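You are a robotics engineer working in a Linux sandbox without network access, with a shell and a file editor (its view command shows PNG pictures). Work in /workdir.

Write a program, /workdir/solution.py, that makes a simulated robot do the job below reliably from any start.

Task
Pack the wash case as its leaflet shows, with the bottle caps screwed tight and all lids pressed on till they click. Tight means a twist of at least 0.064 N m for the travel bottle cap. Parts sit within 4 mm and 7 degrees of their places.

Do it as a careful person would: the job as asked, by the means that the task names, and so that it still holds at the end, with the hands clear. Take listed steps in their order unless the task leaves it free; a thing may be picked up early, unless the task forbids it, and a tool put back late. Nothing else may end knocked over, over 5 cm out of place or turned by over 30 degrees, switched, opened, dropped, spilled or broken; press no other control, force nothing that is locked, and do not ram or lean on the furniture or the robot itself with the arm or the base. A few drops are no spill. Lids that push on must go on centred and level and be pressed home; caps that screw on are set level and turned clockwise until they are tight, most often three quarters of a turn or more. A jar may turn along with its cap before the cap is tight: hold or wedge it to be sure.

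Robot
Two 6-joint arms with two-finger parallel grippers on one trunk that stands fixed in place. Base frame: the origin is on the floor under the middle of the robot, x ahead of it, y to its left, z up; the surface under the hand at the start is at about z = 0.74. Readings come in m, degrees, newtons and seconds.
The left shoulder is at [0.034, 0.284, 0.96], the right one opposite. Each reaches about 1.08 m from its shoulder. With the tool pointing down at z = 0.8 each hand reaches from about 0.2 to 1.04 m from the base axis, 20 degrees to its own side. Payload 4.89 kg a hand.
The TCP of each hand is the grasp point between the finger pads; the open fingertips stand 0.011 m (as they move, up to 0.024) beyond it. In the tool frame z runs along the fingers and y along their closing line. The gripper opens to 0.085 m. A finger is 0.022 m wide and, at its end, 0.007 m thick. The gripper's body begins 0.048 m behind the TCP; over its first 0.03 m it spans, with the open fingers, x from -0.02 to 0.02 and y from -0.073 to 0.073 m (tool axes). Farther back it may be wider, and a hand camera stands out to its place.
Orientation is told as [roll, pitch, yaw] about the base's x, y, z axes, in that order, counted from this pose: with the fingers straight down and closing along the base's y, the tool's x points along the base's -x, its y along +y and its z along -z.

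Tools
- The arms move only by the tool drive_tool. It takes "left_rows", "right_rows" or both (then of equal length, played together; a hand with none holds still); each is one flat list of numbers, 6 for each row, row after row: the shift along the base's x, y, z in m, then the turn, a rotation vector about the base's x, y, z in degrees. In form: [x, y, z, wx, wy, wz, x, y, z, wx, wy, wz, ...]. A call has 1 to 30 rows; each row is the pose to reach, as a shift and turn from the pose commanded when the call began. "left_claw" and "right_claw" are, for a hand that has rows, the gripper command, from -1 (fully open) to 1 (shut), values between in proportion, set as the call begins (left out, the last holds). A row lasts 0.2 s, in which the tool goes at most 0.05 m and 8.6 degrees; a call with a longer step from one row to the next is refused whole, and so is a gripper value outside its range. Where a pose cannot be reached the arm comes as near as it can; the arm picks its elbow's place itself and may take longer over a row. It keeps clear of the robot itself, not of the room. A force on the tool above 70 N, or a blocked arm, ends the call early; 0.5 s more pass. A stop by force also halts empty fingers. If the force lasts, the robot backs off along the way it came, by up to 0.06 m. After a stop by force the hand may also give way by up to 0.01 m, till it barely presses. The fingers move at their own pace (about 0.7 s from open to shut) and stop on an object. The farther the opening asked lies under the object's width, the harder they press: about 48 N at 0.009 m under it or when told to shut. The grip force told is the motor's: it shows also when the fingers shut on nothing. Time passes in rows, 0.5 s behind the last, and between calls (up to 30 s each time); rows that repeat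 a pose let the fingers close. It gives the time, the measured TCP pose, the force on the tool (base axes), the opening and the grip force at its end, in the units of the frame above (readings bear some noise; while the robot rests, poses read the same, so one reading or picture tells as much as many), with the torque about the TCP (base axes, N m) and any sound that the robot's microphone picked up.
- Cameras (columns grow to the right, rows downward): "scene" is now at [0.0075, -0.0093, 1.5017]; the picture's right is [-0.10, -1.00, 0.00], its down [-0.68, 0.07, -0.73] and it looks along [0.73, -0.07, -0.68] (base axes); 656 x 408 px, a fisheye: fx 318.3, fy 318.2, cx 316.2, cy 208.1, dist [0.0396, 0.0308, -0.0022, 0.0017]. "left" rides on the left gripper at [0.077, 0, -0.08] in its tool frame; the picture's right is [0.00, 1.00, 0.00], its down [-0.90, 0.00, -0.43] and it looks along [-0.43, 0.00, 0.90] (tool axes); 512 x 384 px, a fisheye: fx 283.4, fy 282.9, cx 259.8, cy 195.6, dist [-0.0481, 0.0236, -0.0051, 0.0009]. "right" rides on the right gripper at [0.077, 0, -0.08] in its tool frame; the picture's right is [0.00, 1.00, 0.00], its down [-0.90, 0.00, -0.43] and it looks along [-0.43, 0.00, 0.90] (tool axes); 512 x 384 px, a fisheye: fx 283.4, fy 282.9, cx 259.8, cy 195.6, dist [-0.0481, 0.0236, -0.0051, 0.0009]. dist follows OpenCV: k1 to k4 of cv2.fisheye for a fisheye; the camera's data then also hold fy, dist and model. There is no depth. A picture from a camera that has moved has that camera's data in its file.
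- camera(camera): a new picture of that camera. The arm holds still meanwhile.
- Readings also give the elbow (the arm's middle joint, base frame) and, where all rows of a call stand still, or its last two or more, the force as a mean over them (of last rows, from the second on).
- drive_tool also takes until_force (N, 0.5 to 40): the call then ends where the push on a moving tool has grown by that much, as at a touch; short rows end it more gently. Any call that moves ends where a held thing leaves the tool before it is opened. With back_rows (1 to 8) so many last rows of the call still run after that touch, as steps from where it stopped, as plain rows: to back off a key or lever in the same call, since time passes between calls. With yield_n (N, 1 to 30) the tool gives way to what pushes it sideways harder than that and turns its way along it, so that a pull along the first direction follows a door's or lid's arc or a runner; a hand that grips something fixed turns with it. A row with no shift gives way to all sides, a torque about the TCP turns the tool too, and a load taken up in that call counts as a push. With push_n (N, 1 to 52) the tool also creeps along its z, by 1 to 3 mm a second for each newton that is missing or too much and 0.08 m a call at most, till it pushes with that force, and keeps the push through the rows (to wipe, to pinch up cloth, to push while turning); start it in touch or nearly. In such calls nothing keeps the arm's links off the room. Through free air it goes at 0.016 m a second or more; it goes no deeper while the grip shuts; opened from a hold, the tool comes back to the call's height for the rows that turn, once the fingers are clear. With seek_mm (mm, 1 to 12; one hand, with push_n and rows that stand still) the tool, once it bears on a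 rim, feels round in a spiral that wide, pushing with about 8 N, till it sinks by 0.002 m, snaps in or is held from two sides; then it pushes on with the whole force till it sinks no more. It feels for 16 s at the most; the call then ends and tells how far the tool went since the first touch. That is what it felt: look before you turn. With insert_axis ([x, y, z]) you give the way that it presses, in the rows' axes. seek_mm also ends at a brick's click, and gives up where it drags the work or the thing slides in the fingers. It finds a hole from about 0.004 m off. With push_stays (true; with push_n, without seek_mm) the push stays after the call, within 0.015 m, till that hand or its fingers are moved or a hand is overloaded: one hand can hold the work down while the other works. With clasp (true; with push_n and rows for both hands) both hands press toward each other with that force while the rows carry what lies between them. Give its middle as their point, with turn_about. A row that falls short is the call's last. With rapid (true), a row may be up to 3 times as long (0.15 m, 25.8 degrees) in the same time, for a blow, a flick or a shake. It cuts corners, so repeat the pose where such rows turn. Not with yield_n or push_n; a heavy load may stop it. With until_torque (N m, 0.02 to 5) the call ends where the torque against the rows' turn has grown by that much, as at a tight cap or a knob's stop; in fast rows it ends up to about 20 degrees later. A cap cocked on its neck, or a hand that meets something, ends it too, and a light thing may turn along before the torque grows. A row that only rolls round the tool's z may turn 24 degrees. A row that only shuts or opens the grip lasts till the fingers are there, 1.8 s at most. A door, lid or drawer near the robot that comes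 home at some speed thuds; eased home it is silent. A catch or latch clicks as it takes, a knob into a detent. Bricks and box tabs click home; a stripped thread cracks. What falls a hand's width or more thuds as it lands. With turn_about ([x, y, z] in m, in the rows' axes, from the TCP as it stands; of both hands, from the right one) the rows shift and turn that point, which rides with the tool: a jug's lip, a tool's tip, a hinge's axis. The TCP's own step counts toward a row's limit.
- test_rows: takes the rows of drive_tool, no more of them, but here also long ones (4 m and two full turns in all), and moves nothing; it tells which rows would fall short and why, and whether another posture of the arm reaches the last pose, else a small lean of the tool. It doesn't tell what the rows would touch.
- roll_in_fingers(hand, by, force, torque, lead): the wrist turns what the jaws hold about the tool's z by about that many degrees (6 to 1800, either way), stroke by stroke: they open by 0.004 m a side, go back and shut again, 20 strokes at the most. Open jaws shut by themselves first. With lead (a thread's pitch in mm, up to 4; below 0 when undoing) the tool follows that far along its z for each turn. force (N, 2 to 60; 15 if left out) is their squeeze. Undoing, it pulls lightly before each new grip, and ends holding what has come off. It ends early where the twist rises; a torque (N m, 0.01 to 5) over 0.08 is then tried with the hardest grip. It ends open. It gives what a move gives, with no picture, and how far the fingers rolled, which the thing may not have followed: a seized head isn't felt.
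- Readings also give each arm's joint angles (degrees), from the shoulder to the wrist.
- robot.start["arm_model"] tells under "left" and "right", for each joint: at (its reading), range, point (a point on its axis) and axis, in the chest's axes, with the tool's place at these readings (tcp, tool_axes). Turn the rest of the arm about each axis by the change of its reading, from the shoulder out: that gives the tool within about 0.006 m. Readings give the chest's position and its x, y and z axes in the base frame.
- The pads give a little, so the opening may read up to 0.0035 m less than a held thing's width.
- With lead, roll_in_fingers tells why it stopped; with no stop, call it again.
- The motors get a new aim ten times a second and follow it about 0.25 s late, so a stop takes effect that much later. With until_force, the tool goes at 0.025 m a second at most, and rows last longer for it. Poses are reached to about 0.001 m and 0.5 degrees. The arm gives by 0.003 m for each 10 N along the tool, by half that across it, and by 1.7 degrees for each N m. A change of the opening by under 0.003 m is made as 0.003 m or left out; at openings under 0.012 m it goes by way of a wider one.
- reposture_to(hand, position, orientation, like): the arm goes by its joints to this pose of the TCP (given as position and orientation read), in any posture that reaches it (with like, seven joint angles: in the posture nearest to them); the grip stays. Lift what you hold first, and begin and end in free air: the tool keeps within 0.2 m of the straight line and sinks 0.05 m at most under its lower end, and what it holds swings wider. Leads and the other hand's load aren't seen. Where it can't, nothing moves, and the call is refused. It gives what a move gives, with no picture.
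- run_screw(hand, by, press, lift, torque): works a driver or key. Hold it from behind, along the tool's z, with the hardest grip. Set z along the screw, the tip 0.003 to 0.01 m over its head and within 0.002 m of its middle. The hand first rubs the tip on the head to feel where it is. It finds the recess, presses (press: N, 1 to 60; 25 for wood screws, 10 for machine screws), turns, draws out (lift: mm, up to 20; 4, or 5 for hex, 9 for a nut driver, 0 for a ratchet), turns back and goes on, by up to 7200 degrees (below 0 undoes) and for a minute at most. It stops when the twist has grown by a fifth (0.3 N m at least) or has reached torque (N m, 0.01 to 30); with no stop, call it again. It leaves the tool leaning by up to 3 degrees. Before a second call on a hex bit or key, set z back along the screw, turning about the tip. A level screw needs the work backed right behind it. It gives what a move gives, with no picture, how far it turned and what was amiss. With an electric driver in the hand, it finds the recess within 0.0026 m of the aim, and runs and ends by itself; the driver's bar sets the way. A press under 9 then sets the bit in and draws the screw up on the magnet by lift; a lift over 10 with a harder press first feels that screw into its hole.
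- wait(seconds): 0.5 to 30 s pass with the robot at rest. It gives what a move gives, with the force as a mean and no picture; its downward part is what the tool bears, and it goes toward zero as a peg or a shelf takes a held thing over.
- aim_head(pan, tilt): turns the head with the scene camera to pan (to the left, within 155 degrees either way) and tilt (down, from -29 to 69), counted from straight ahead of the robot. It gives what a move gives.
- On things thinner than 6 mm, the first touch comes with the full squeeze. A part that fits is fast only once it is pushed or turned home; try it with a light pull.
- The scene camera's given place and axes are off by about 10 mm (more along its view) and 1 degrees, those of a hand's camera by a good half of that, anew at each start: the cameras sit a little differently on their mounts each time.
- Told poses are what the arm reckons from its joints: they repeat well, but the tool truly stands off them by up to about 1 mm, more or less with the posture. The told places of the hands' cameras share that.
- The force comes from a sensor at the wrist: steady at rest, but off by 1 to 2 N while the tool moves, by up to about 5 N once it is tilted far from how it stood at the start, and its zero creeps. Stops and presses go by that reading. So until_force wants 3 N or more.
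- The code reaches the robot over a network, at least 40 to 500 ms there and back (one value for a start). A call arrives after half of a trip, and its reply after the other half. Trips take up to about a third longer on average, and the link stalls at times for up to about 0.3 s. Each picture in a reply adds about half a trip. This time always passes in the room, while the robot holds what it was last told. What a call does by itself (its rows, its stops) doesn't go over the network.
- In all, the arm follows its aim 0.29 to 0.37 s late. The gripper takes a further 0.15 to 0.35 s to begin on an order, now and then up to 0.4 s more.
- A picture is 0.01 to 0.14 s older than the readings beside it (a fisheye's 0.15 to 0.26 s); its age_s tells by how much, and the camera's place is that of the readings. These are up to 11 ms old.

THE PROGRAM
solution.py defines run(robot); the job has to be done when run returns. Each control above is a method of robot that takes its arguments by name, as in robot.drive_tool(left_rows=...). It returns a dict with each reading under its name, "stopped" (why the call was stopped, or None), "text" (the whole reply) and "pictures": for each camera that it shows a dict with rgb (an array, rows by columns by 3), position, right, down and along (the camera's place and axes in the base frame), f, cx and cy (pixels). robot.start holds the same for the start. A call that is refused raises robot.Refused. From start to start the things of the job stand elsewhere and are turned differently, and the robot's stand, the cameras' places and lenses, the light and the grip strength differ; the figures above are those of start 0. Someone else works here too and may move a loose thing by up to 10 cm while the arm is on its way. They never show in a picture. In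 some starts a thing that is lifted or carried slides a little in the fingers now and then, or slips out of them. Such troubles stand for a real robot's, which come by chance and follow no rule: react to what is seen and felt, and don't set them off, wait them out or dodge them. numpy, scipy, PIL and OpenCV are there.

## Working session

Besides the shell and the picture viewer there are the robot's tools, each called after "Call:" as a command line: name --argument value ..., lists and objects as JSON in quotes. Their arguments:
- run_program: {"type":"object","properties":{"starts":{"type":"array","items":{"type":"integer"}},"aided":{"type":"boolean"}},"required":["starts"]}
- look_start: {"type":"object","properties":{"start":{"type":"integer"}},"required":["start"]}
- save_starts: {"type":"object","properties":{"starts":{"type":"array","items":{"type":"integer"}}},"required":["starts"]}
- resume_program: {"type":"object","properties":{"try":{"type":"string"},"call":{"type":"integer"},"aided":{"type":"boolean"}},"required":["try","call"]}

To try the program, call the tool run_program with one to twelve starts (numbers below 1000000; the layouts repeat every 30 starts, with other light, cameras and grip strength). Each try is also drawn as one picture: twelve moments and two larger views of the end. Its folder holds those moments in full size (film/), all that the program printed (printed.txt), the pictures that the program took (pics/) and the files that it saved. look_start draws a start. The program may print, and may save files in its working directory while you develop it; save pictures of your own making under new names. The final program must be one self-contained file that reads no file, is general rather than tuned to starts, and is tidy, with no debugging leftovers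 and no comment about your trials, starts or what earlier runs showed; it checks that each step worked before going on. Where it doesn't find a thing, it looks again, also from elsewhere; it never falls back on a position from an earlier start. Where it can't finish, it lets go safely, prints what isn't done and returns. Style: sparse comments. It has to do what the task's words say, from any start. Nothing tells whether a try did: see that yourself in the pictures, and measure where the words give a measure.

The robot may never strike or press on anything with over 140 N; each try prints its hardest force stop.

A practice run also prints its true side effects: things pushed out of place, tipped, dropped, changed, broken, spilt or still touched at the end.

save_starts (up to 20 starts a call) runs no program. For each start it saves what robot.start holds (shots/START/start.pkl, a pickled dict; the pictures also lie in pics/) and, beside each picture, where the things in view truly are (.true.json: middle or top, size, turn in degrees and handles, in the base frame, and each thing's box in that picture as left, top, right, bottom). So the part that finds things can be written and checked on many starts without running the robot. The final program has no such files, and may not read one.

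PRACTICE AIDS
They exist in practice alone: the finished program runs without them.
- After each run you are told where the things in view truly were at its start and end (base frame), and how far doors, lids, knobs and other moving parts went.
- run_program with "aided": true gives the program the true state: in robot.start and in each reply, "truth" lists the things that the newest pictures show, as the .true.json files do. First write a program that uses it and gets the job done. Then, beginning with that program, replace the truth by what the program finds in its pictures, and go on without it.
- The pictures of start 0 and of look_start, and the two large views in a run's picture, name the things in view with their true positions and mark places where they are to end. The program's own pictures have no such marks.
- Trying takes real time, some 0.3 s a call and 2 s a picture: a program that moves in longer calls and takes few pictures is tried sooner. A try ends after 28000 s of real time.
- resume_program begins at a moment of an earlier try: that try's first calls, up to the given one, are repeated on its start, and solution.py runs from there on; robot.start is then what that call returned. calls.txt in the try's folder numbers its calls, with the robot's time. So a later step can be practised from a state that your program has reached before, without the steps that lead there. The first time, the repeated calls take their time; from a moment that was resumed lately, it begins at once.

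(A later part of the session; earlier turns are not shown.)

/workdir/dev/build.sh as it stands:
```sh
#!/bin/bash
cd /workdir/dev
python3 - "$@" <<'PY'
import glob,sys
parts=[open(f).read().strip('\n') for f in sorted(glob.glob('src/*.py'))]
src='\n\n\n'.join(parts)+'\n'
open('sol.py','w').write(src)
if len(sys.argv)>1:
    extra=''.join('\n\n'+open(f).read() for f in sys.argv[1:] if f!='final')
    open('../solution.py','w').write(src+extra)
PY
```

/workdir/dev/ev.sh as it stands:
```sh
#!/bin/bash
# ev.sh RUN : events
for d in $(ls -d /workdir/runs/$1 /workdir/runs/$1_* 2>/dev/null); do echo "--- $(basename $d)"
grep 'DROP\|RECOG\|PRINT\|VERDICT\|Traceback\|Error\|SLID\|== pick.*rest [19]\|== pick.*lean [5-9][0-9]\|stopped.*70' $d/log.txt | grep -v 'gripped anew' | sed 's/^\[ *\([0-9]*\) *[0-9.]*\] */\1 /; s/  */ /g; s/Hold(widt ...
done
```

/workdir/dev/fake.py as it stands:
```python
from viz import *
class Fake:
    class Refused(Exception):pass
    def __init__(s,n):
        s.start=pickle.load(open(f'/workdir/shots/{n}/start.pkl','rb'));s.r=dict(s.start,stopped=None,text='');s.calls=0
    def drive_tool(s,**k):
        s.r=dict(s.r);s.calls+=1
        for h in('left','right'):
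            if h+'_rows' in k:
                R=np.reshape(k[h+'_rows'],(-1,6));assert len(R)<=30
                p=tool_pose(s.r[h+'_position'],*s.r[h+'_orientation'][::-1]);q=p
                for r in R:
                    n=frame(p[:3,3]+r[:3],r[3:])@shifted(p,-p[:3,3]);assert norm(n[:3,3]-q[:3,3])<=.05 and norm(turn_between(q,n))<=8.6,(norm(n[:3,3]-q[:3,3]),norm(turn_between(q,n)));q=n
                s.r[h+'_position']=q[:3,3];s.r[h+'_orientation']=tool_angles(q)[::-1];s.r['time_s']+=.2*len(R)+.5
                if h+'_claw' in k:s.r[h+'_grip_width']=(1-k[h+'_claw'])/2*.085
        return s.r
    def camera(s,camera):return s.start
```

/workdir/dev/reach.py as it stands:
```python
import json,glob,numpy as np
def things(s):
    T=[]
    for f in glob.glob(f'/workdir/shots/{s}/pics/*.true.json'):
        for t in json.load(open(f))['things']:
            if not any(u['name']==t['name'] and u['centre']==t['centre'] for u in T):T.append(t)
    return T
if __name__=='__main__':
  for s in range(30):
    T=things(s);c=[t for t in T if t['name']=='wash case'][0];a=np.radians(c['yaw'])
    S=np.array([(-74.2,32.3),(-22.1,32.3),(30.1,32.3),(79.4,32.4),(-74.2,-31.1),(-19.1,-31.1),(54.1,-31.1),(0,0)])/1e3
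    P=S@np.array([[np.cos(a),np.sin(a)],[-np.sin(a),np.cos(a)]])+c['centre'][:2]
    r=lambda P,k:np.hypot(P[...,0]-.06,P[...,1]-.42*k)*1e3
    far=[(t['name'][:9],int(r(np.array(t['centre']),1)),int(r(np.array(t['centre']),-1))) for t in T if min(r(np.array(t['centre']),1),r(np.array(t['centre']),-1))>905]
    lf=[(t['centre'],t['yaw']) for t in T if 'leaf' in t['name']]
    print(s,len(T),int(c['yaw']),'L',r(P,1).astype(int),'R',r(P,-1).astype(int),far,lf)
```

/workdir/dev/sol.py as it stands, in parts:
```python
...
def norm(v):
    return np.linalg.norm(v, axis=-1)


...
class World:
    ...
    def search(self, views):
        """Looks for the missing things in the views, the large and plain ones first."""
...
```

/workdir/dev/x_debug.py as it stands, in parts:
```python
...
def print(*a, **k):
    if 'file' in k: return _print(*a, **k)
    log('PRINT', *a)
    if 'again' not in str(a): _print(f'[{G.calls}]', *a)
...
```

```bash
cd /workdir/dev; python3 - <<'EOF'
import glob,re,numpy as np
o=[]
for f in sorted(glob.glob('../runs/03[1345]_*/log.txt')):
    if '035_start12' in f:continue
    for l in open(f,errors='ignore'):
        m=re.search(r'\[ *(\d+).*[lr] n(\d+) d\[(.*?)\] w\[.*?\] (.*)-> p .* F \[(.*?)\]',l)
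        if m and 'push' not in m[4] and 'force' not in m[4] and np.linalg.norm(np.array(m[3].split(),float))>30:o.append((round(np.linalg.norm(np.array(m[5].split(),float)),1),f.split('/')[2],m[1]))
o.sort(reverse=True);print(len(o),o[:12])
EOF
(python3 t11.py 0 1 2 3 4 5 6 7 8 9 10 11 12 13 14 > o1.txt & python3 t11.py 15 16 17 18 19 20 21 22 23 24 25 26 27 28 29 > o2.txt; wait); cat o1.txt o2.txt
```

```text
5060 [(np.float64(8.6), '035_start4', '452'), (np.float64(8.2), '031_start25', '587'), (np.float64(8.1), '031_start25', '592'), (np.float64(7.9), '031_start25', '624'), (np.float64(7.3), '031_start25', '78'), (np.float64(6.5), '031_start25', '73'), (np.float64(6.2), '034_start6', '238'), (np.float64(5.1), '031_start25', '757'), (np.float64(4.9), '035_start10', '231'), (np.float64(4.9), '035_start10', '227'), (np.float64(4.9), '031_start25', '631'), (np.float64(4.4), '033_start28', '260')]
0  l12 l0 l6 l0[l0:330] l18[l0:320] l12[l0:330] l12 r6 r0 r0[r0] l0[l0] l6c r0 r0c[r0] r0[r0] 5
1  l42 l6 l24 l0[l0:320] l18[l0:320] l6[r0:330] l12 l0 l0 l0[l0] l0[l0] l0c l0 r0b[r0] r0[r0] 6
2  l24 l0 l0 l0[l0:330] l18[l0:320] l0[l0:320] l0 l0 l18 l0[l0] l0[l0] r-6b r0 r0c[r0] r6[r0] 5
3  l0 l0 l12 l12[l0:330] l0[l0:330] l6[r0:320] l18 l0 l0 l0[l0] l18[l0] l6c r0 r0b[r0] r0[r0] 6
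4  l0 l18 l0 l18[l0:330] l24[l0:320] l6[l0:330] l6 l0 l0 l0[l0] l6[l0] l6b r0 r0c[r0] r0[r0] 6
5  r18 l24 l6 l6[l0:320] l6[l0:320] l0[l0:320] l6 l0 l12 l0[l0] l0[l0] l6c r0 r0b[r0] r-6[r6] 6
6  r12 l24 l6 l0[l0:330] l0[l0:320] l6[l0:320] l12 l0 l0 l0[l0] l18[l0] l0c l0 r0b[r0] r0[r0] 6
7  l18 l0 l6 l0[l0:330] l6[l0:320] l6[r0:330] r0 l18 l0 l0[l0] l6[l0] l0b r0 r0b[r0] r0[r0] 6
8  l12 l42 l18 l6[r0:320] l0[l0:320] l0[l0:320] l0 l6 l12 l6[l6] l0[l0] l18b l0 r0b[r0] r0[r0] 6
9  l12 l6 l30 l12[l-12:140] l0[l0:320] l0[l0:320] l36 l24 l0 l6[l0] l0[l0] l6c r0 r0b[r0] r-6[r0] 7
10  l18 l6 l18 l12[l-18:110] l6[l0:320] l0[l0:320] l0 l12 l0 l12[l12] l18[l0] l6c l-6 r6b[r12] r18[l0] 7
11  l0 l0 l6 l24[l0:320] l0[l0:320] l6[l0:320] l0 l24 l30 l0[l0] l6[l0] l6b r0 r0c[r0] r0[r0] 6
12  l0 l6 l0 r6[l0:320] r0[r0:330] l30[l0:330] l12 l6 l0 l6[l0] l0[l0] l6b l0 r0c[r0] r0[r0] 6
13  l12 l0 l12 r6[r0:320] r30[r0:320] l42[r0:330] r0 l0 l0 l0[l0] l12[l0] l0b l0 r0b[r0] r0[r0] 6
14  l6 l12 l18 l24[l0:320] l12[l-12:140] l12[l-18:120] r18 l0 l24 l0[l0] l36[l0] l0c r-6 r0c[r6] r42[l6] 8
15  l12 l12 l30 l6[l-12:150] l12[r-6:140] r6[r0:330] l24b l12 l0 l0[l0] l0[l0] l-6c r0 r0b[r0] r6[r0] 7
16  l0 l0 l0 r12[l0:330] l18[l0:330] l18[l0:320] l6 l12 l0 l0[l0] l0[l0] r6c r0 r0c[r0] r0[r0] 5
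17  l24 l24 l12 l30[r0:320] r0[r0:330] l24[r0:330] l6 day cream pot:NONE r-6 r24[r6] r6[r-6] r18b r-12 r-12c[r-12] r12[r6] 8
18  l12 l0 l0 l18[l0:330] l0[l0:320] l0[l0:330] l12 l0 l6 l0[l0] l12[l0] l6b r0 r0b[r0] r0[r0] 6
19  l12 l6 l24 l6[l0:320] l24[l0:330] l6[l0:330] l0 l24 l0 l0[l0] l0[l0] l6c r0 r0b[r0] r0[r0] 6
20  l18 l36c l6 l18[r0:330] l6[r0:330] l0[l0:330] l0 l30 l0 l12[l12] l0[l0] l6c l0 r0b[r0] r0[r0] 6
21  l0 l0 l6 l6[l0:330] l0[l0:330] l0[l0:320] l12 l18 l0 l12[l0] l0[l0] l6b r0 r0b[r0] r0[r0] 5
22  r0 l6 l12 l12[l0:320] l18[r0:330] r12[r0:330] r18 r0 r0 r0[r0] r0[r0] r6b r0 r0b[r0] r0[r0] 6
23  l0 r0 l18 l0[l0:320] l0[l0:320] l6[r0:330] r0 l30 l0 l0[l0] l12[l0] l0c r0 r0c[r0] r0[r0] 6
24  r6 r0 r0 r24[r0:330] r0[r0:320] r24[r0:330] r0 r0 r0 r0[r0] r0[r0] r6c r0 r0c[r0] r0[r0] 5
25  r6 l0 l6 l0[l0:330] l0[l0:330] l6[l0:320] l0 l0 l0 l6[l0] l6[l0] l6c r0 r0c[r0] r0[r0] 6
26  l0 l12 l6 l18[l0:330] l0[l0:320] l6[r0:330] l30 l0 l0 l0[l0] l6[l0] l0b r0 r0c[r0] r6[r0] 6
27  l0 l0 l18 l0[l0:330] l0[l0:320] l18[l0:330] l0 l12 l6 r0[r0] l6[l6] l0c l0 r0b[r-6] r0[r0] 6
28  l0 l0 l6 l0[l0:330] l6[l0:330] l30[l0:330] l18 l30 l6 l0[l0] l0[l0] r6c r0 r0b[r0] r0[r0] 6
29  l0 l0 l0 l12[l0:320] l0[l0:320] l0[l0:330] l0 l6 l0 l0[l0] l12[l0] l6b l0 r0b[r0] r12[l0] 6
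```

```bash
cd /workdir/dev; ./build.sh x_debug.py x_drop.py; cat cfg.json
```

```text
{"drop":0.35,"seed":3,"span":[0.2,1.1]}
```

Call:
run_program --starts '[10,12,16,11,14,15,17,19,21,23]' --aided true

```text
start 10: the program ran to its end; ended at 1958 s after 868 calls; force stops 0; side effects: none; picture: runs/037_start10/film.png
truly, at the start (base frame, m): wash case middle [0.858, 0.086, 0.757], turned 175.0 degrees; shampoo bottle middle [0.928, 0.231, 0.781], turned 143.0 degrees; shower gel bottle middle [0.774, 0.35, 0.781], turned -46.0 degrees; conditioner bottle middle [1.01, 0.323, 0.781], turned -74.0 degrees; day cream pot middle [0.679, 0.455, 0.754], turned 117.0 degrees; night cream pot middle [0.666, 0.06, 0.754], turned -133.0 degrees; toothbrush tube middle [0.664, 0.297, 0.789], turned 129.0 degrees; travel soap dish middle [0.696, -0.116, 0.749], turned -21.0 degrees; guest soap middle [0.817, -0.118, 0.752], turned -105.0 degrees; travel bottle cap middle [0.859, 0.21, 0.75], turned 34.0 degrees; travel bottle cap middle [0.833, 0.425, 0.75], turned 35.0 degrees; travel bottle cap middle [0.921, 0.363, 0.75], turned -99.0 degrees; cream pot lid middle [0.784, 0.236, 0.748], turned 105.0 degrees; cream pot lid middle [0.936, 0.461, 0.748], turned 179.0 degrees; soap dish lid middle [0.679, -0.293, 0.751], turned -159.0 degrees; wash case lid middle [0.943, -0.301, 0.797], turned 117.0 degrees
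truly, at the end (base frame, m): wash case middle [0.861, 0.088, 0.757], turned 174.0 degrees; shampoo bottle middle [0.932, 0.048, 0.789], turned 147.0 degrees; shower gel bottle middle [0.88, 0.053, 0.789], turned 74.0 degrees; conditioner bottle middle [0.828, 0.059, 0.789], turned -14.0 degrees; night cream pot middle [0.884, 0.116, 0.779], turned -90.0 degrees; toothbrush tube middle [0.778, 0.063, 0.794], turned -28.0 degrees; travel soap dish middle [0.81, 0.125, 0.775], turned 174.0 degrees; travel bottle cap middle [0.828, 0.059, 0.828], turned 23.0 degrees; travel bottle cap middle [0.932, 0.048, 0.828], turned 50.0 degrees; travel bottle cap middle [0.88, 0.053, 0.828], turned 60.0 degrees; cream pot lid middle [0.884, 0.116, 0.795], turned -91.0 degrees; cream pot lid middle [0.937, 0.111, 0.795], turned 24.0 degrees; soap dish lid middle [0.81, 0.125, 0.789], turned 175.0 degrees; wash case lid middle [0.861, 0.088, 0.821], turned -6.0 degrees
[867] The wash case is packed and shut.
time 1958.2 calls 867 cpu 191 VERDICT BAD soap:unseen caps [540, 540, 539]

start 12: the program ran to its end; ended at 2251 s after 843 calls; force stops 0; side effects: none; picture: runs/037_start12/film.png
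truly, at the start (base frame, m): wash case middle [0.786, 0.002, 0.757], turned -86.0 degrees; shampoo bottle middle [0.876, 0.156, 0.781], turned -78.0 degrees; shower gel bottle middle [0.962, 0.282, 0.781], turned -88.0 degrees; conditioner bottle middle [0.789, 0.265, 0.781], turned -142.0 degrees; day cream pot middle [0.875, 0.358, 0.754], turned 73.0 degrees; night cream pot middle [0.608, 0.271, 0.754], turned 124.0 degrees; toothbrush tube middle [0.693, 0.249, 0.789], turned -130.0 degrees; travel soap dish middle [0.647, -0.017, 0.749], turned -11.0 degrees; guest soap middle [0.67, -0.185, 0.752], turned -151.0 degrees; travel bottle cap middle [0.92, -0.15, 0.75], turned 133.0 degrees; travel bottle cap middle [0.626, 0.186, 0.75], turned -84.0 degrees; travel bottle cap middle [0.654, 0.466, 0.75], turned 79.0 degrees; cream pot lid middle [0.642, 0.351, 0.748], turned -43.0 degrees; cream pot lid middle [0.609, 0.105, 0.748], turned 63.0 degrees; soap dish lid middle [0.705, -0.288, 0.751], turned 116.0 degrees; wash case lid middle [0.95, -0.368, 0.797], turned -47.0 degrees
truly, at the end (base frame, m): wash case middle [0.787, 0.001, 0.757], turned -86.0 degrees; shampoo bottle middle [0.815, 0.077, 0.789], turned -31.0 degrees; shower gel bottle middle [0.818, 0.025, 0.789], turned -171.0 degrees; conditioner bottle middle [0.821, -0.027, 0.789], turned -122.0 degrees; day cream pot middle [0.752, 0.073, 0.779], turned -11.0 degrees; night cream pot middle [0.755, 0.017, 0.779], turned 107.0 degrees; toothbrush tube middle [0.823, -0.076, 0.794], turned -26.0 degrees; travel soap dish middle [0.759, -0.054, 0.775], turned -87.0 degrees; guest soap middle [0.759, -0.055, 0.783], turned -87.0 degrees; travel bottle cap middle [0.815, 0.077, 0.828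], turned 91.0 degrees; travel bottle cap middle [0.821, -0.027, 0.828], turned 114.0 degrees; cream pot lid middle [0.755, 0.017, 0.795], turned 79.0 degrees; cream pot lid middle [0.752, 0.073, 0.795], turned 171.0 degrees; soap dish lid middle [0.759, -0.054, 0.789], turned -87.0 degrees; wash case lid middle [0.787, 0.001, 0.821], turned 94.0 degrees
[842] The wash case is packed and shut.
time 2249.6 calls 842 cpu 212 VERDICT ok caps [540, 540, 540]

start 16: the program ran to its end; ended at 1943 s after 810 calls; force stops 0; side effects: case night on the floor; picture: runs/037_start16/film.png
truly, at the start (base frame, m): wash case middle [0.794, 0.017, 0.757], turned -92.0 degrees; shampoo bottle middle [0.919, 0.196, 0.781], turned 73.0 degrees; shower gel bottle middle [0.929, 0.332, 0.781], turned -138.0 degrees; conditioner bottle middle [0.718, 0.272, 0.781], turned -14.0 degrees; day cream pot middle [0.823, 0.379, 0.754], turned 14.0 degrees; night cream pot middle [0.787, 0.188, 0.754], turned -174.0 degrees; toothbrush tube middle [0.674, 0.144, 0.789], turned -44.0 degrees; travel soap dish middle [0.726, -0.225, 0.749], turned 153.0 degrees; guest soap middle [0.778, -0.347, 0.752], turned 53.0 degrees; travel bottle cap middle [0.912, -0.031, 0.75], turned -70.0 degrees; travel bottle cap middle [0.956, 0.072, 0.75], turned -133.0 degrees; travel bottle cap middle [0.905, 0.407, 0.75], turned -58.0 degrees; cream pot lid middle [0.676, -0.021, 0.748], turned -68.0 degrees; cream pot lid middle [0.838, 0.301, 0.748], turned 14.0 degrees; soap dish lid middle [0.72, -0.436, 0.751], turned 2.0 degrees; wash case lid middle [0.917, -0.395, 0.797], turned -97.0 degrees
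truly, at the end (base frame, m): wash case middle [0.796, 0.018, 0.757], turned -92.0 degrees; shampoo bottle middle [0.832, 0.09, 0.789], turned -13.0 degrees; shower gel bottle middle [0.83, 0.038, 0.789], turned 173.0 degrees; conditioner bottle middle [0.828, -0.013, 0.789], turned -60.0 degrees; day cream pot middle [0.769, 0.093, 0.779], turned 83.0 degrees; night cream pot middle [0.345, 0.505, 0.021], turned 56.0 degrees; toothbrush tube middle [0.826, -0.063, 0.794], turned -136.0 degrees; travel soap dish middle [0.726, -0.225, 0.749], turned 153.0 degrees; guest soap middle [0.778, -0.347, 0.752], turned 53.0 degrees; travel bottle cap middle [0.828, -0.013, 0.828], turned -95.0 degrees; travel bottle cap middle [0.83, 0.038, 0.828], turned 176.0 degrees; travel bottle cap middle [0.832, 0.09, 0.828], turned 135.0 degrees; cream pot lid middle [0.676, -0.021, 0.748], turned -68.0 degrees; cream pot lid middle [0.838, 0.301, 0.748], turned 14.0 degrees; soap dish lid middle [0.72, -0.436, 0.751], turned 2.0 degrees; wash case lid middle [0.917, -0.395, 0.797], turned -97.0 degrees
[808] Stopped: the night cream pot is not to be found.
[809] Not done: night cream pot, day cream pot's lid, night cream pot's lid, soap dish, soap, soap dish lid, wash case lid.
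time 1942.8 calls 809 cpu 119 VERDICT BAD night cream pot:[-420.6  466.8 -757.9] day cream pot's lid:[ -91.5 -114.2  -47.2] night cream pot's lid:[-89.6 -59.2 -47.2] soap dish:[ -37.  -190.   -26.2] caps [540, 540, 540]

start 11: the program ran to its end; ended at 1233 s after 517 calls; force stops 0; side effects: none; picture: runs/037_start11/film.png
truly, at the start (base frame, m): wash case middle [0.729, 0.014, 0.757], turned -19.0 degrees; shampoo bottle middle [0.885, 0.186, 0.781], turned -178.0 degrees; shower gel bottle middle [0.812, 0.177, 0.781], turned -172.0 degrees; conditioner bottle middle [0.901, 0.056, 0.781], turned 146.0 degrees; day cream pot middle [0.655, 0.438, 0.754], turned 96.0 degrees; night cream pot middle [0.782, 0.475, 0.754], turned -160.0 degrees; toothbrush tube middle [0.717, 0.171, 0.789], turned -120.0 degrees; travel soap dish middle [0.663, -0.177, 0.749], turned 126.0 degrees; guest soap middle [0.821, -0.169, 0.752], turned -42.0 degrees; travel bottle cap middle [0.856, 0.442, 0.75], turned 176.0 degrees; travel bottle cap middle [0.938, 0.263, 0.75], turned -116.0 degrees; travel bottle cap middle [0.909, 0.351, 0.75], turned 174.0 degrees; cream pot lid middle [0.632, 0.188, 0.748], turned -63.0 degrees; cream pot lid middle [0.693, 0.348, 0.748], turned 142.0 degrees; soap dish lid middle [0.634, -0.36, 0.751], turned 125.0 degrees; wash case lid middle [0.813, -0.386, 0.797], turned 97.0 degrees
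truly, at the end (base frame, m): wash case middle [0.732, 0.011, 0.757], turned -20.0 degrees; shampoo bottle middle [0.674, 0.067, 0.789], turned 62.0 degrees; shower gel bottle middle [0.723, 0.049, 0.789], turned 126.0 degrees; conditioner bottle middle [0.772, 0.031, 0.789], turned 136.0 degrees; day cream pot middle [0.652, 0.007, 0.779], turned 57.0 degrees; night cream pot middle [0.704, -0.011, 0.779], turned 127.0 degrees; toothbrush tube middle [0.818, 0.014, 0.794], turned -140.0 degrees; travel soap dish middle [0.772, -0.037, 0.775], turned -20.0 degrees; guest soap middle [0.772, -0.037, 0.783], turned -21.0 degrees; travel bottle cap middle [0.723, 0.049, 0.828], turned 116.0 degrees; travel bottle cap middle [0.674, 0.067, 0.828], turned 42.0 degrees; travel bottle cap middle [0.772, 0.031, 0.828], turned -25.0 degrees; cream pot lid middle [0.704, -0.011, 0.795], turned 135.0 degrees; cream pot lid middle [0.652, 0.007, 0.795], turned -33.0 degrees; soap dish lid middle [0.772, -0.037, 0.789], turned -20.0 degrees; wash case lid middle [0.732, 0.011, 0.821], turned -20.0 degrees
[516] The wash case is packed and shut.
time 1232.7 calls 516 cpu 62 VERDICT ok caps [540, 540, 540]

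start 14: the program ran to its end; ended at 1438 s after 663 calls; force stops 0; side effects: none; picture: runs/037_start14/film.png
truly, at the start (base frame, m): wash case middle [0.887, 0.064, 0.757], turned -88.0 degrees; shampoo bottle middle [0.9, 0.318, 0.781], turned 18.0 degrees; shower gel bottle middle [0.869, 0.246, 0.781], turned -4.0 degrees; conditioner bottle middle [0.727, 0.46, 0.781], turned 8.0 degrees; day cream pot middle [0.757, 0.321, 0.754], turned -13.0 degrees; night cream pot middle [0.784, 0.572, 0.754], turned -93.0 degrees; toothbrush tube middle [0.705, 0.244, 0.789], turned 89.0 degrees; travel soap dish middle [0.756, -0.057, 0.749], turned -74.0 degrees; guest soap middle [0.775, -0.175, 0.752], turned -122.0 degrees; travel bottle cap middle [0.943, 0.566, 0.75], turned 54.0 degrees; travel bottle cap middle [0.89, 0.383, 0.75], turned 91.0 degrees; travel bottle cap middle [0.909, 0.473, 0.75], turned -133.0 degrees; cream pot lid middle [0.734, 0.185, 0.748], turned -151.0 degrees; cream pot lid middle [1.089, 0.435, 0.748], turned 132.0 degrees; soap dish lid middle [0.742, -0.287, 0.751], turned 116.0 degrees; wash case lid middle [0.95, -0.3, 0.797], turned 117.0 degrees
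truly, at the end (base frame, m): wash case middle [0.889, 0.063, 0.757], turned -89.0 degrees; shampoo bottle middle [0.92, 0.138, 0.789], turned 93.0 degrees; shower gel bottle middle [0.921, 0.085, 0.789], turned 107.0 degrees; conditioner bottle middle [0.922, 0.034, 0.789], turned 174.0 degrees; day cream pot middle [0.857, 0.137, 0.779], turned -22.0 degrees; night cream pot middle [0.857, 0.081, 0.779], turned -91.0 degrees; toothbrush tube middle [0.923, -0.015, 0.794], turned 50.0 degrees; travel soap dish middle [0.859, 0.009, 0.775], turned -89.0 degrees; travel bottle cap middle [0.922, 0.034, 0.828], turned 177.0 degrees; travel bottle cap middle [0.921, 0.085, 0.828], turned 110.0 degrees; travel bottle cap middle [0.92, 0.138, 0.828], turned -130.0 degrees; cream pot lid middle [0.857, 0.137, 0.795], turned 40.0 degrees; cream pot lid middle [0.857, 0.081, 0.795], turned -9.0 degrees; soap dish lid middle [0.859, 0.009, 0.789], turned 91.0 degrees; wash case lid middle [0.889, 0.063, 0.821], turned -89.0 degrees
[662] The wash case is packed and shut.
time 1438.0 calls 662 cpu 79 VERDICT BAD soap:unseen caps [539, 540, 533]

start 15: the program ran to its end; ended at 1736 s after 781 calls; force stops 0; side effects: none; picture: runs/037_start15/film.png
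truly, at the start (base frame, m): wash case middle [0.852, -0.046, 0.757], turned -92.0 degrees; shampoo bottle middle [0.606, 0.209, 0.781], turned 92.0 degrees; shower gel bottle middle [0.719, 0.228, 0.781], turned -180.0 degrees; conditioner bottle middle [0.687, 0.516, 0.781], turned 121.0 degrees; day cream pot middle [0.821, 0.445, 0.754], turned 65.0 degrees; night cream pot middle [0.839, 0.169, 0.754], turned 12.0 degrees; toothbrush tube middle [0.675, 0.413, 0.789], turned 29.0 degrees; travel soap dish middle [0.655, -0.114, 0.749], turned 1.0 degrees; guest soap middle [0.71, -0.013, 0.752], turned -117.0 degrees; travel bottle cap middle [0.906, 0.143, 0.75], turned 174.0 degrees; travel bottle cap middle [0.607, 0.416, 0.75], turned -125.0 degrees; travel bottle cap middle [0.779, 0.112, 0.75], turned -9.0 degrees; cream pot lid middle [0.631, 0.029, 0.748], turned -163.0 degrees; cream pot lid middle [0.661, 0.101, 0.748], turned -31.0 degrees; soap dish lid middle [0.653, -0.218, 0.751], turned 161.0 degrees; wash case lid middle [0.963, -0.312, 0.797], turned -52.0 degrees
truly, at the end (base frame, m): wash case middle [0.857, -0.045, 0.757], turned -92.0 degrees; shampoo bottle middle [0.893, 0.028, 0.789], turned -107.0 degrees; shower gel bottle middle [0.891, -0.024, 0.789], turned 102.0 degrees; conditioner bottle middle [0.888, -0.075, 0.789], turned -52.0 degrees; day cream pot middle [0.83, 0.03, 0.779], turned 2.0 degrees; night cream pot middle [0.828, -0.024, 0.779], turned -131.0 degrees; toothbrush tube middle [0.886, -0.126, 0.794], turned -144.0 degrees; travel soap dish middle [0.825, -0.098, 0.775], turned 87.0 degrees; guest soap middle [0.824, -0.097, 0.783], turned 87.0 degrees; travel bottle cap middle [0.893, 0.028, 0.828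], turned 52.0 degrees; travel bottle cap middle [0.888, -0.075, 0.828], turned -68.0 degrees; travel bottle cap middle [0.891, -0.024, 0.828], turned -68.0 degrees; cream pot lid middle [0.828, -0.024, 0.795], turned -116.0 degrees; cream pot lid middle [0.83, 0.03, 0.795], turned -136.0 degrees; soap dish lid middle [0.825, -0.098, 0.789], turned 87.0 degrees; wash case lid middle [0.857, -0.045, 0.821], turned -92.0 degrees
[780] The wash case is packed and shut.
time 1736.1 calls 780 cpu 137 VERDICT ok caps [540, 537, 540]

start 17: the program ran to its end; ended at 2479 s after 1082 calls; force stops 0; side effects: none; picture: runs/037_start17/film.png
truly, at the start (base frame, m): wash case middle [0.887, -0.078, 0.757], turned 89.0 degrees; shampoo bottle middle [0.9, 0.325, 0.781], turned 120.0 degrees; shower gel bottle middle [1.013, 0.357, 0.781], turned -100.0 degrees; conditioner bottle middle [0.868, 0.251, 0.781], turned -156.0 degrees; day cream pot middle [0.789, 0.422, 0.754], turned -153.0 degrees; night cream pot middle [0.733, -0.053, 0.754], turned 155.0 degrees; toothbrush tube middle [0.751, 0.108, 0.789], turned -161.0 degrees; travel soap dish middle [0.76, -0.21, 0.749], turned -80.0 degrees; guest soap middle [0.679, -0.194, 0.752], turned -65.0 degrees; travel bottle cap middle [1.055, 0.285, 0.75], turned 39.0 degrees; travel bottle cap middle [0.721, 0.041, 0.75], turned 179.0 degrees; travel bottle cap middle [0.684, 0.372, 0.75], turned -54.0 degrees; cream pot lid middle [0.873, 0.144, 0.748], turned 21.0 degrees; cream pot lid middle [0.751, 0.178, 0.748], turned 46.0 degrees; soap dish lid middle [0.782, -0.376, 0.751], turned 73.0 degrees; wash case lid middle [0.948, -0.427, 0.797], turned -106.0 degrees
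truly, at the end (base frame, m): wash case middle [0.877, -0.078, 0.757], turned 92.0 degrees; shampoo bottle middle [0.848, -0.153, 0.789], turned -96.0 degrees; shower gel bottle middle [0.847, -0.102, 0.789], turned -8.0 degrees; conditioner bottle middle [0.843, -0.05, 0.789], turned -54.0 degrees; day cream pot middle [0.911, -0.151, 0.779], turned 47.0 degrees; night cream pot middle [0.909, -0.096, 0.779], turned -80.0 degrees; toothbrush tube middle [0.842, 0.0, 0.794], turned 171.0 degrees; travel bottle cap middle [0.848, -0.153, 0.828], turned -168.0 degrees; travel bottle cap middle [0.843, -0.05, 0.828], turned -97.0 degrees; travel bottle cap middle [0.847, -0.102, 0.828], turned -43.0 degrees; cream pot lid middle [0.911, -0.151, 0.795], turned -67.0 degrees; cream pot lid middle [0.909, -0.096, 0.795], turned -95.0 degrees; soap dish lid middle [0.906, -0.023, 0.789], turned 92.0 degrees; wash case lid middle [0.877, -0.078, 0.821], turned -88.0 degrees
[1081] The wash case is packed and shut.
time 2478.2 calls 1081 cpu 185 VERDICT BAD soap:unseen caps [539, 539, 535]

start 19: the program ran to its end; ended at 2320 s after 1038 calls; force stops 0; side effects: case soap lid on the floor; picture: runs/037_start19/film.png
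truly, at the start (base frame, m): wash case middle [0.717, 0.069, 0.757], turned -52.0 degrees; shampoo bottle middle [0.819, 0.427, 0.781], turned 60.0 degrees; shower gel bottle middle [0.885, 0.076, 0.781], turned -88.0 degrees; conditioner bottle middle [0.709, 0.486, 0.781], turned 60.0 degrees; day cream pot middle [0.633, 0.478, 0.754], turned -138.0 degrees; night cream pot middle [0.615, 0.303, 0.754], turned -51.0 degrees; toothbrush tube middle [0.622, 0.376, 0.789], turned 10.0 degrees; travel soap dish middle [0.661, -0.171, 0.749], turned -81.0 degrees; guest soap middle [0.732, -0.342, 0.752], turned -17.0 degrees; travel bottle cap middle [0.724, 0.385, 0.75], turned 75.0 degrees; travel bottle cap middle [1.01, 0.45, 0.75], turned -66.0 degrees; travel bottle cap middle [0.939, 0.377, 0.75], turned -1.0 degrees; cream pot lid middle [0.72, 0.259, 0.748], turned -109.0 degrees; cream pot lid middle [0.834, 0.269, 0.748], turned 148.0 degrees; soap dish lid middle [0.631, -0.329, 0.751], turned 158.0 degrees; wash case lid middle [0.857, -0.19, 0.797], turned 91.0 degrees
truly, at the end (base frame, m): wash case middle [0.718, 0.069, 0.757], turned -52.0 degrees; shampoo bottle middle [0.698, 0.147, 0.789], turned 7.0 degrees; shower gel bottle middle [0.73, 0.106, 0.789], turned -99.0 degrees; conditioner bottle middle [0.763, 0.066, 0.789], turned 46.0 degrees; day cream pot middle [0.649, 0.108, 0.779], turned -137.0 degrees; night cream pot middle [0.683, 0.064, 0.779], turned 75.0 degrees; toothbrush tube middle [0.793, 0.027, 0.794], turned -41.0 degrees; travel soap dish middle [0.729, 0.008, 0.775], turned 128.0 degrees; guest soap middle [0.729, 0.006, 0.783], turned 130.0 degrees; travel bottle cap middle [0.698, 0.147, 0.828], turned -147.0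 degrees; travel bottle cap middle [0.73, 0.106, 0.828], turned 133.0 degrees; travel bottle cap middle [0.763, 0.066, 0.828], turned 128.0 degrees; cream pot lid middle [0.683, 0.064, 0.795], turned 34.0 degrees; cream pot lid middle [0.649, 0.108, 0.795], turned 37.0 degrees; soap dish lid middle [0.866, -0.352, 0.011], turned -153.0 degrees; wash case lid middle [0.857, -0.19, 0.797], turned 91.0 degrees
[1036] Stopped: the soap dish lid is not to be found.
[1037] Not done: soap dish lid, wash case lid.
time 2319.6 calls 1037 cpu 191 VERDICT BAD soap dish lid:[ 139.2 -359.2 -777.8] wash case lid:[ 139. -259.  -24.] caps [540, 540, 539]

start 21: the program ran to its end; ended at 1681 s after 711 calls; force stops 0; side effects: none; picture: runs/037_start21/film.png
truly, at the start (base frame, m): wash case middle [0.789, -0.004, 0.757], turned -91.0 degrees; shampoo bottle middle [0.837, 0.201, 0.781], turned -109.0 degrees; shower gel bottle middle [0.824, 0.267, 0.781], turned 169.0 degrees; conditioner bottle middle [0.902, 0.324, 0.781], turned 42.0 degrees; day cream pot middle [0.641, 0.399, 0.754], turned 149.0 degrees; night cream pot middle [0.668, 0.128, 0.754], turned -152.0 degrees; toothbrush tube middle [0.681, 0.266, 0.789], turned 65.0 degrees; travel soap dish middle [0.65, -0.137, 0.749], turned 77.0 degrees; guest soap middle [0.704, -0.267, 0.752], turned -59.0 degrees; travel bottle cap middle [0.689, 0.332, 0.75], turned 5.0 degrees; travel bottle cap middle [0.687, 0.207, 0.75], turned 171.0 degrees; travel bottle cap middle [0.617, 0.207, 0.75], turned -58.0 degrees; cream pot lid middle [0.91, 0.022, 0.748], turned 158.0 degrees; cream pot lid middle [0.603, 0.33, 0.748], turned -4.0 degrees; soap dish lid middle [0.669, -0.379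, 0.751], turned -134.0 degrees; wash case lid middle [0.864, -0.331, 0.797], turned -65.0 degrees
truly, at the end (base frame, m): wash case middle [0.79, -0.005, 0.757], turned -92.0 degrees; shampoo bottle middle [0.825, 0.068, 0.789], turned 57.0 degrees; shower gel bottle middle [0.823, 0.016, 0.789], turned 84.0 degrees; conditioner bottle middle [0.822, -0.036, 0.789], turned 123.0 degrees; day cream pot middle [0.761, 0.07, 0.779], turned 58.0 degrees; night cream pot middle [0.76, 0.015, 0.779], turned -174.0 degrees; toothbrush tube middle [0.82, -0.084, 0.794], turned 163.0 degrees; travel soap dish middle [0.757, -0.057, 0.775], turned 88.0 degrees; guest soap middle [0.758, -0.057, 0.783], turned -91.0 degrees; travel bottle cap middle [0.825, 0.068, 0.828], turned 54.0 degrees; travel bottle cap middle [0.823, 0.016, 0.828], turned 19.0 degrees; travel bottle cap middle [0.822, -0.036, 0.828], turned 144.0 degrees; cream pot lid middle [0.761, 0.07, 0.795], turned -36.0 degrees; cream pot lid middle [0.76, 0.015, 0.795], turned 134.0 degrees; soap dish lid middle [0.757, -0.057, 0.789], turned -92.0 degrees; wash case lid middle [0.79, -0.005, 0.821], turned 88.0 degrees
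[710] The wash case is packed and shut.
time 1680.3 calls 710 cpu 101 VERDICT ok caps [540, 540, 540]

start 23: the program ran to its end; ended at 1536 s after 661 calls; force stops 0; side effects: none; picture: runs/037_start23/film.png
truly, at the start (base frame, m): wash case middle [0.782, -0.05, 0.757], turned -90.0 degrees; shampoo bottle middle [0.666, 0.045, 0.781], turned -64.0 degrees; shower gel bottle middle [0.89, -0.161, 0.781], turned 12.0 degrees; conditioner bottle middle [0.655, 0.336, 0.781], turned -154.0 degrees; day cream pot middle [0.618, 0.409, 0.754], turned 5.0 degrees; night cream pot middle [0.88, 0.154, 0.754], turned -143.0 degrees; toothbrush tube middle [0.666, 0.227, 0.789], turned -36.0 degrees; travel soap dish middle [0.639, -0.17, 0.749], turned 4.0 degrees; guest soap middle [0.71, -0.338, 0.752], turned -98.0 degrees; travel bottle cap middle [0.637, -0.017, 0.75], turned 142.0 degrees; travel bottle cap middle [0.603, 0.111, 0.75], turned -25.0 degrees; travel bottle cap middle [0.75, 0.095, 0.75], turned -162.0 degrees; cream pot lid middle [0.73, 0.21, 0.748], turned -121.0 degrees; cream pot lid middle [0.876, 0.31, 0.748], turned 131.0 degrees; soap dish lid middle [0.709, -0.466, 0.751], turned 51.0 degrees; wash case lid middle [0.918, -0.396, 0.797], turned 59.0 degrees
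truly, at the end (base frame, m): wash case middle [0.784, -0.049, 0.757], turned -90.0 degrees; shampoo bottle middle [0.817, 0.025, 0.789], turned 61.0 degrees; shower gel bottle middle [0.817, -0.028, 0.789], turned 141.0 degrees; conditioner bottle middle [0.816, -0.079, 0.789], turned 23.0 degrees; day cream pot middle [0.754, 0.024, 0.779], turned -65.0 degrees; night cream pot middle [0.754, -0.03, 0.779], turned 99.0 degrees; toothbrush tube middle [0.816, -0.129, 0.794], turned -151.0 degrees; travel soap dish middle [0.753, -0.103, 0.775], turned -90.0 degrees; guest soap middle [0.753, -0.103, 0.783], turned -91.0 degrees; travel bottle cap middle [0.817, 0.025, 0.828], turned -144.0 degrees; cream pot lid middle [0.754, -0.03, 0.795], turned 99.0 degrees; cream pot lid middle [0.754, 0.024, 0.795], turned -139.0 degrees; soap dish lid middle [0.753, -0.103, 0.789], turned 89.0 degrees; wash case lid middle [0.784, -0.049, 0.821], turned -91.0 degrees
[660] The wash case is packed and shut.
time 1535.9 calls 660 cpu 121 VERDICT BAD day cream pot:unseen caps [535, 540, 539]
```

```bash
cd /workdir/dev; ./ev.sh 037 | cut -c1-620
```

```text
--- 037_start10
93 DROP conditioner bottle height 46 | 104 RECOGNISE conditioner bottle HOME [-1.27 -1.85 0.5 ] | 120 SLID? [-0.33 -0. 0.94] [0. 2.55 0.01] 
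185 DROP shower gel bottle's cap height 102 | 197 R False 4 t 0 | 213 R True 4 lean 153 err [-0.03 -0.08 -0.36] True t 154 | 213 pick left 30,6 lean 138 rest 90 cost 37.6 | 238 R True 4 lean 91 err [-0.95 -0.1 0.27] False t 90 | 238 pick left 30,6 lean 54 rest 0 cost 14.6 
320 DROP conditioner bottle's cap height 12 
436 DROP night cream pot height 53 | 447 R True 4 lean 0 err [-0.67 0.09 0.43] True t 0 
569 DROP soap dish height 25 | 581 R False 4 t 0 | 653 soap dish lid has moved 
669 DROP soap dish lid height 67 | 681 R False 4 t 29 | 697 R True 4 lean 29 err [-0.49 -0.8 -0.27 0.06] False t 29 
782 DROP wash case lid height 96 | 793 R False 4 t 14 | 809 R True 4 lean 14 err [ 0.48 -0.2 -1.55 -0.49] False t 14 | 867 PRINT The wash case is packed and shut. | 867 VERDICT BAD soap:unseen caps [540, 540, 539] | 
--- 037_start11
40 SLID? [ 0.48 -0.01 3.9 ] [-0. 0.45 0. ] 
61 DROP shower gel bottle height 46 | 72 R True 4 lean 89 err [ 0.2 -0.18 -0.51] True t 90 | 72 pick left 36,42 lean 60 rest 0 cost 11.2 | 93 R True 2 lean 0 err [-0.36 0. 0.5 ] False t 0 | 109 SLID? [ 6.63 -0.03 15.07] [-0. 1.05 0. ] | 154 SLID? [-0.12 -0.01 -1.7 ] [ 0. -0.45 0. ] | 516 PRINT The wash case is packed and shut. | 516 VERDICT ok caps [540, 540, 540] | 
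--- 037_start12
108 DROP shampoo bottle's cap height 12 
222 DROP conditioner bottle's cap height 103 | 233 R False 4 t 0 | 249 R True 4 lean 177 err [-0.25 -0.87 -0.43] True t 180 | 249 pick left 30,6 lean 150 rest 90 cost 40.9 | 272 R True 4 lean 90 err [-0.58 -0.08 -0.05] False t 90 | 272 pick left 30,6 lean 60 rest 0 cost 11.3 
423 DROP day cream pot's lid height 12 | 434 R False 4 t 0 
493 DROP night cream pot's lid height 12 
591 DROP soap dish lid height 67 | 602 R False 4 t 180 | 618 R True 4 lean 177 err [ 0.07 -0.16 -1.52 0.01] False t 180 | 618 pick right 80,10 lean 144 rest 90 cost 40.6 | 629 fingers did not take the soap dish lid as meant | 638 R True 4 lean 177 err [ 0.18 0.52 -1.23 0.1 ] False t 180 | 638 pick right 80,10 lean 144 rest 90 cost 40.7 | 661 R True 4 lean 90 err [ 0.9 -0.15 0.67 0.15] False t 90 | 684 R True 4 lean 178 err None False truth None None | 684 pick right 80,10 lean 150 rest 90 cost 41.8 | 708 R True 4 lean 90 err [-0.25 0.41 -0.47 0.06] False t 90 | 708 pick right 80,10 lean 60 rest 0 cost 11.2 
783 DROP wash case lid height 21 | 794 R False 4 t 0 | 842 PRINT The wash case is packed and shut. | 842 VERDICT ok caps [540, 540, 540] | 
--- 037_start14
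39 DROP shampoo bottle height 12 
184 DROP shower gel bottle's cap height 67 | 196 R False 4 t 0 | 212 R True 4 lean 1 err [-0.6 0.02 0.6 ] True t 0 
422 DROP night cream pot height 12 
499 DROP night cream pot's lid height 12 | 551 soap dish has moved | 662 PRINT The wash case is packed and shut. | 662 VERDICT BAD soap:unseen caps [539, 540, 533] | 
--- 037_start15
41 DROP shampoo bottle height 32 | 53 R False 4 t 90 | 69 R True 4 lean 90 err [0.56 0.06 0.32] False t 90 | 69 pick left 36,42 lean 90 rest 90 cost 30.0 | 93 R True 4 lean 89 err [-0.52 -0.13 0.23] False t 90 | 93 pick left 36,42 lean 60 rest 0 cost 13.7 
153 DROP shower gel bottle height 46 | 165 R True 4 lean 0 err [ 0.64 -0.49 0.18] True t 0 | 243 shampoo bottle's cap has moved 
509 DROP day cream pot's lid height 12 | 638 SLID? [ 3.5 -0. -0.89] [ 0. 5.4 -0. ] | 644 SLID? [ 2.09 0. 24.49] [-0. -1.35 0. ] | 660 SLID? [ 1.85 0. 25.09] [ 0. 1.65 -0. ] | 666 SLID? [ 2.14 0. 24.06] [ 0. 1.2 -0. ] | 675 SLID? [-3.99 0. 14.83] [ -0. -15.9 -0. ] | 683 SLID? [0.02 0. 5.23] [ -0. -14.85 -0. ] | 689 SLID? [-3.5 0. 0.89] [-0. -5.4 0. ] 
720 DROP wash case lid height 22 | 730 R False 4 t 0 | 780 PRINT The wash case is packed and shut. | 780 VERDICT ok caps [540, 537, 540] | 
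--- 037_start16
62 SLID? [0.67 0. 4.4 ] [0. 0. 0.] 
83 DROP conditioner bottle height 46 | 95 R False 4 t 90 | 111 R True 4 lean 89 err [ 0.57 -0.21 -0.05] True t 90 | 111 pick left 36,42 lean 60 rest 0 cost 11.2 
170 DROP shampoo bottle's cap height 31 | 181 R False 4 truth None None | 197 R True 4 lean 179 err None False truth None None | 197 pick left 30,6 lean 138 rest 90 cost 40.0 | 223 R True 4 lean 91 err [1. 0.1 0.64] False t 90 | 225 pick left 30,6 lean 60 rest 0 cost 11.4 | 246 R True 3 lean 0 err [ 1.01 -0.43 0.25] False t 0 | 249 wash case has moved | 258 shampoo bottle's cap has moved 
363 DROP conditioner bottle's cap height 13 | 455 SLID? [-0.22 0.02 4.35] [ 0. 0.45 -0. ] 
476 DROP night cream pot height 65 | 487 R False 4 t 90 | 533 night cream pot is not to be found | 541 R False 4 t 90 | 588 night cream pot is not to be found | 596 R False 4 t 90 | 643 night cream pot is not to be found | 651 R False 4 t 90 | 698 night cream pot is not to be found | 706 R False 4 t 90 | 753 night cream pot is not to be found | 761 R False 4 t 90 | 808 PRINT Stopped: the night cream pot is not to be found. | 809 PRINT Not done: night cream pot, day cream pot's lid, night cream pot's lid, soap dish, soap, soap dish li | 809 VERDICT BAD night cream pot:[-420.6 466.8 -757.9] day cream pot's lid:[ -9
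--- 037_start17
40 DROP shampoo bottle height 16 
90 DROP shower gel bottle height 12 | 101 R True 4 lean 90 err [ 0.43 -0.77 -0.12] False t 90 | 101 pick left 36,42 lean 60 rest 0 cost 11.3 | 123 R True 3 lean 0 err [ 0.67 -0.02 0.5 ] False t 0 
183 DROP shampoo bottle's cap height 13 
385 DROP day cream pot height 40 
513 DROP night cream pot's lid height 12 | 627 SLID? [15.75 -0. 9.99] [-0. -7.5 -0. ] | 633 SLID? [8.68 0. 6.12] [0. 4.05 0. ] | 649 SLID? [-22.63 -0. -14.77] [-0. -9.9 -0. ] | 658 soap dish lid does not go in | 681 SLID? [-1.27 -0. 0.73] [-0. -3.6 -0.01] | 687 SLID? [-0.93 0. -0.33] [-0. -2.4 -0. ] | 695 SLID? [-0.73 0. -0.36] [-0. -0.6 -0. ] | 703 SLID? [-0.73 0. -0.36] [-0. -0.6 -0. ] | 709 SLID? [-0.73 0. -0.36] [-0. -0.6 -0. ] | 717 SLID? [-0.73 0. -0.36] [-0. -0.6 -0. ] | 725 SLID? [-0.73 0. -0.36] [-0. -0.6 -0. ] | 731 SLID? [-0.73 0. -0.36] [-0. -0.6 -0. ] | 739 SLID? [-0.73 0. -0.36] [-0. -0.6 -0. ] | 74
--- 037_start19
86 DROP conditioner bottle height 12 | 97 R False 4 t 0 
237 DROP conditioner bottle's cap height 12 
306 DROP toothbrush tube height 56 | 317 RECOGNISE toothbrush tube HOME [ 0.41 0.63 -0. ] 
331 DROP day cream pot height 17 
377 DROP night cream pot height 12 
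466 DROP night cream pot's lid height 41 | 477 R False 4 t 0 | 493 R True 4 lean 180 err [-0.08 -0.09 0.05] False t 180 | 493 pick left 42,3.5 lean 150 rest 90 cost 41.2 | 516 R True 4 lean 90 err [-0.3 -0.24 0.08] False t 90 | 516 pick left 42,3.5 lean 60 rest 0 cost 11.3 
603 DROP soap dish height 25 | 614 R False 4 t 0 
691 DROP soap dish lid height 67 | 702 R False 4 t 0 | 751 soap dish lid is not to be found | 759 R False 4 t 0 | 808 soap dish lid is not to be found | 816 R False 4 t 0 | 865 soap dish lid is not to be found | 873 R False 4 t 0 | 922 soap dish lid is not to be found | 930 R False 4 t 0 | 979 soap dish lid is not to be found | 987 R False 4 t 0 | 1036 PRINT Stopped: the soap dish lid is not to be found. | 1037 PRINT Not done: soap dish lid, wash case lid. | 1037 VERDICT BAD soap dish lid:[ 139.2 -359.2 -777.8] wash case lid:[ 139. -259. -24.] caps [540, 540, 539] | 
--- 037_start21
40 DROP shampoo bottle height 12 | 142 shampoo bottle does not go in 
177 DROP shower gel bottle height 12 | 188 R True 4 lean 89 err [ 0.71 -0.76 0.26] False t 90 | 188 pick left 36,20 lean 60 rest 0 cost 14.3 | 208 R True 2 lean 0 err [0.95 0.43 0.5 ] False t 0 
479 DROP day cream pot's lid height 12 | 490 R False 4 t 0 
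626 DROP soap dish lid height 12 | 710 PRINT The wash case is packed and shut. | 710 VERDICT ok caps [540, 540, 540] | 
--- 037_start23
65 DROP shower gel bottle height 46 | 77 RECOGNISE shower gel bottle HOME [0.04 1.26 0.5 ] 
93 DROP conditioner bottle height 46 | 105 RECOGNISE conditioner bottle HOME [0.22 0.05 0.5 ] | 158 shower gel bottle's cap has moved 
260 DROP toothbrush tube height 22 | 271 R False 4 t 0 
347 DROP night cream pot height 11 
453 DROP soap dish height 12 
500 DROP soap height 12 
546 DROP soap dish lid height 67 | 557 RECOGNISE soap dish lid HOME [-0.34 0.78 -0.2 0.15] 
578 DROP wash case lid height 102 | 588 R False 4 t 25 | 604 R True 4 lean 27 err [ 1.51 0.26 -0.32 -0.15] False t 25 | 660 PRINT The wash case is packed and shut. | 660 VERDICT BAD day cream pot:unseen caps [535, 540, 539] | 
```

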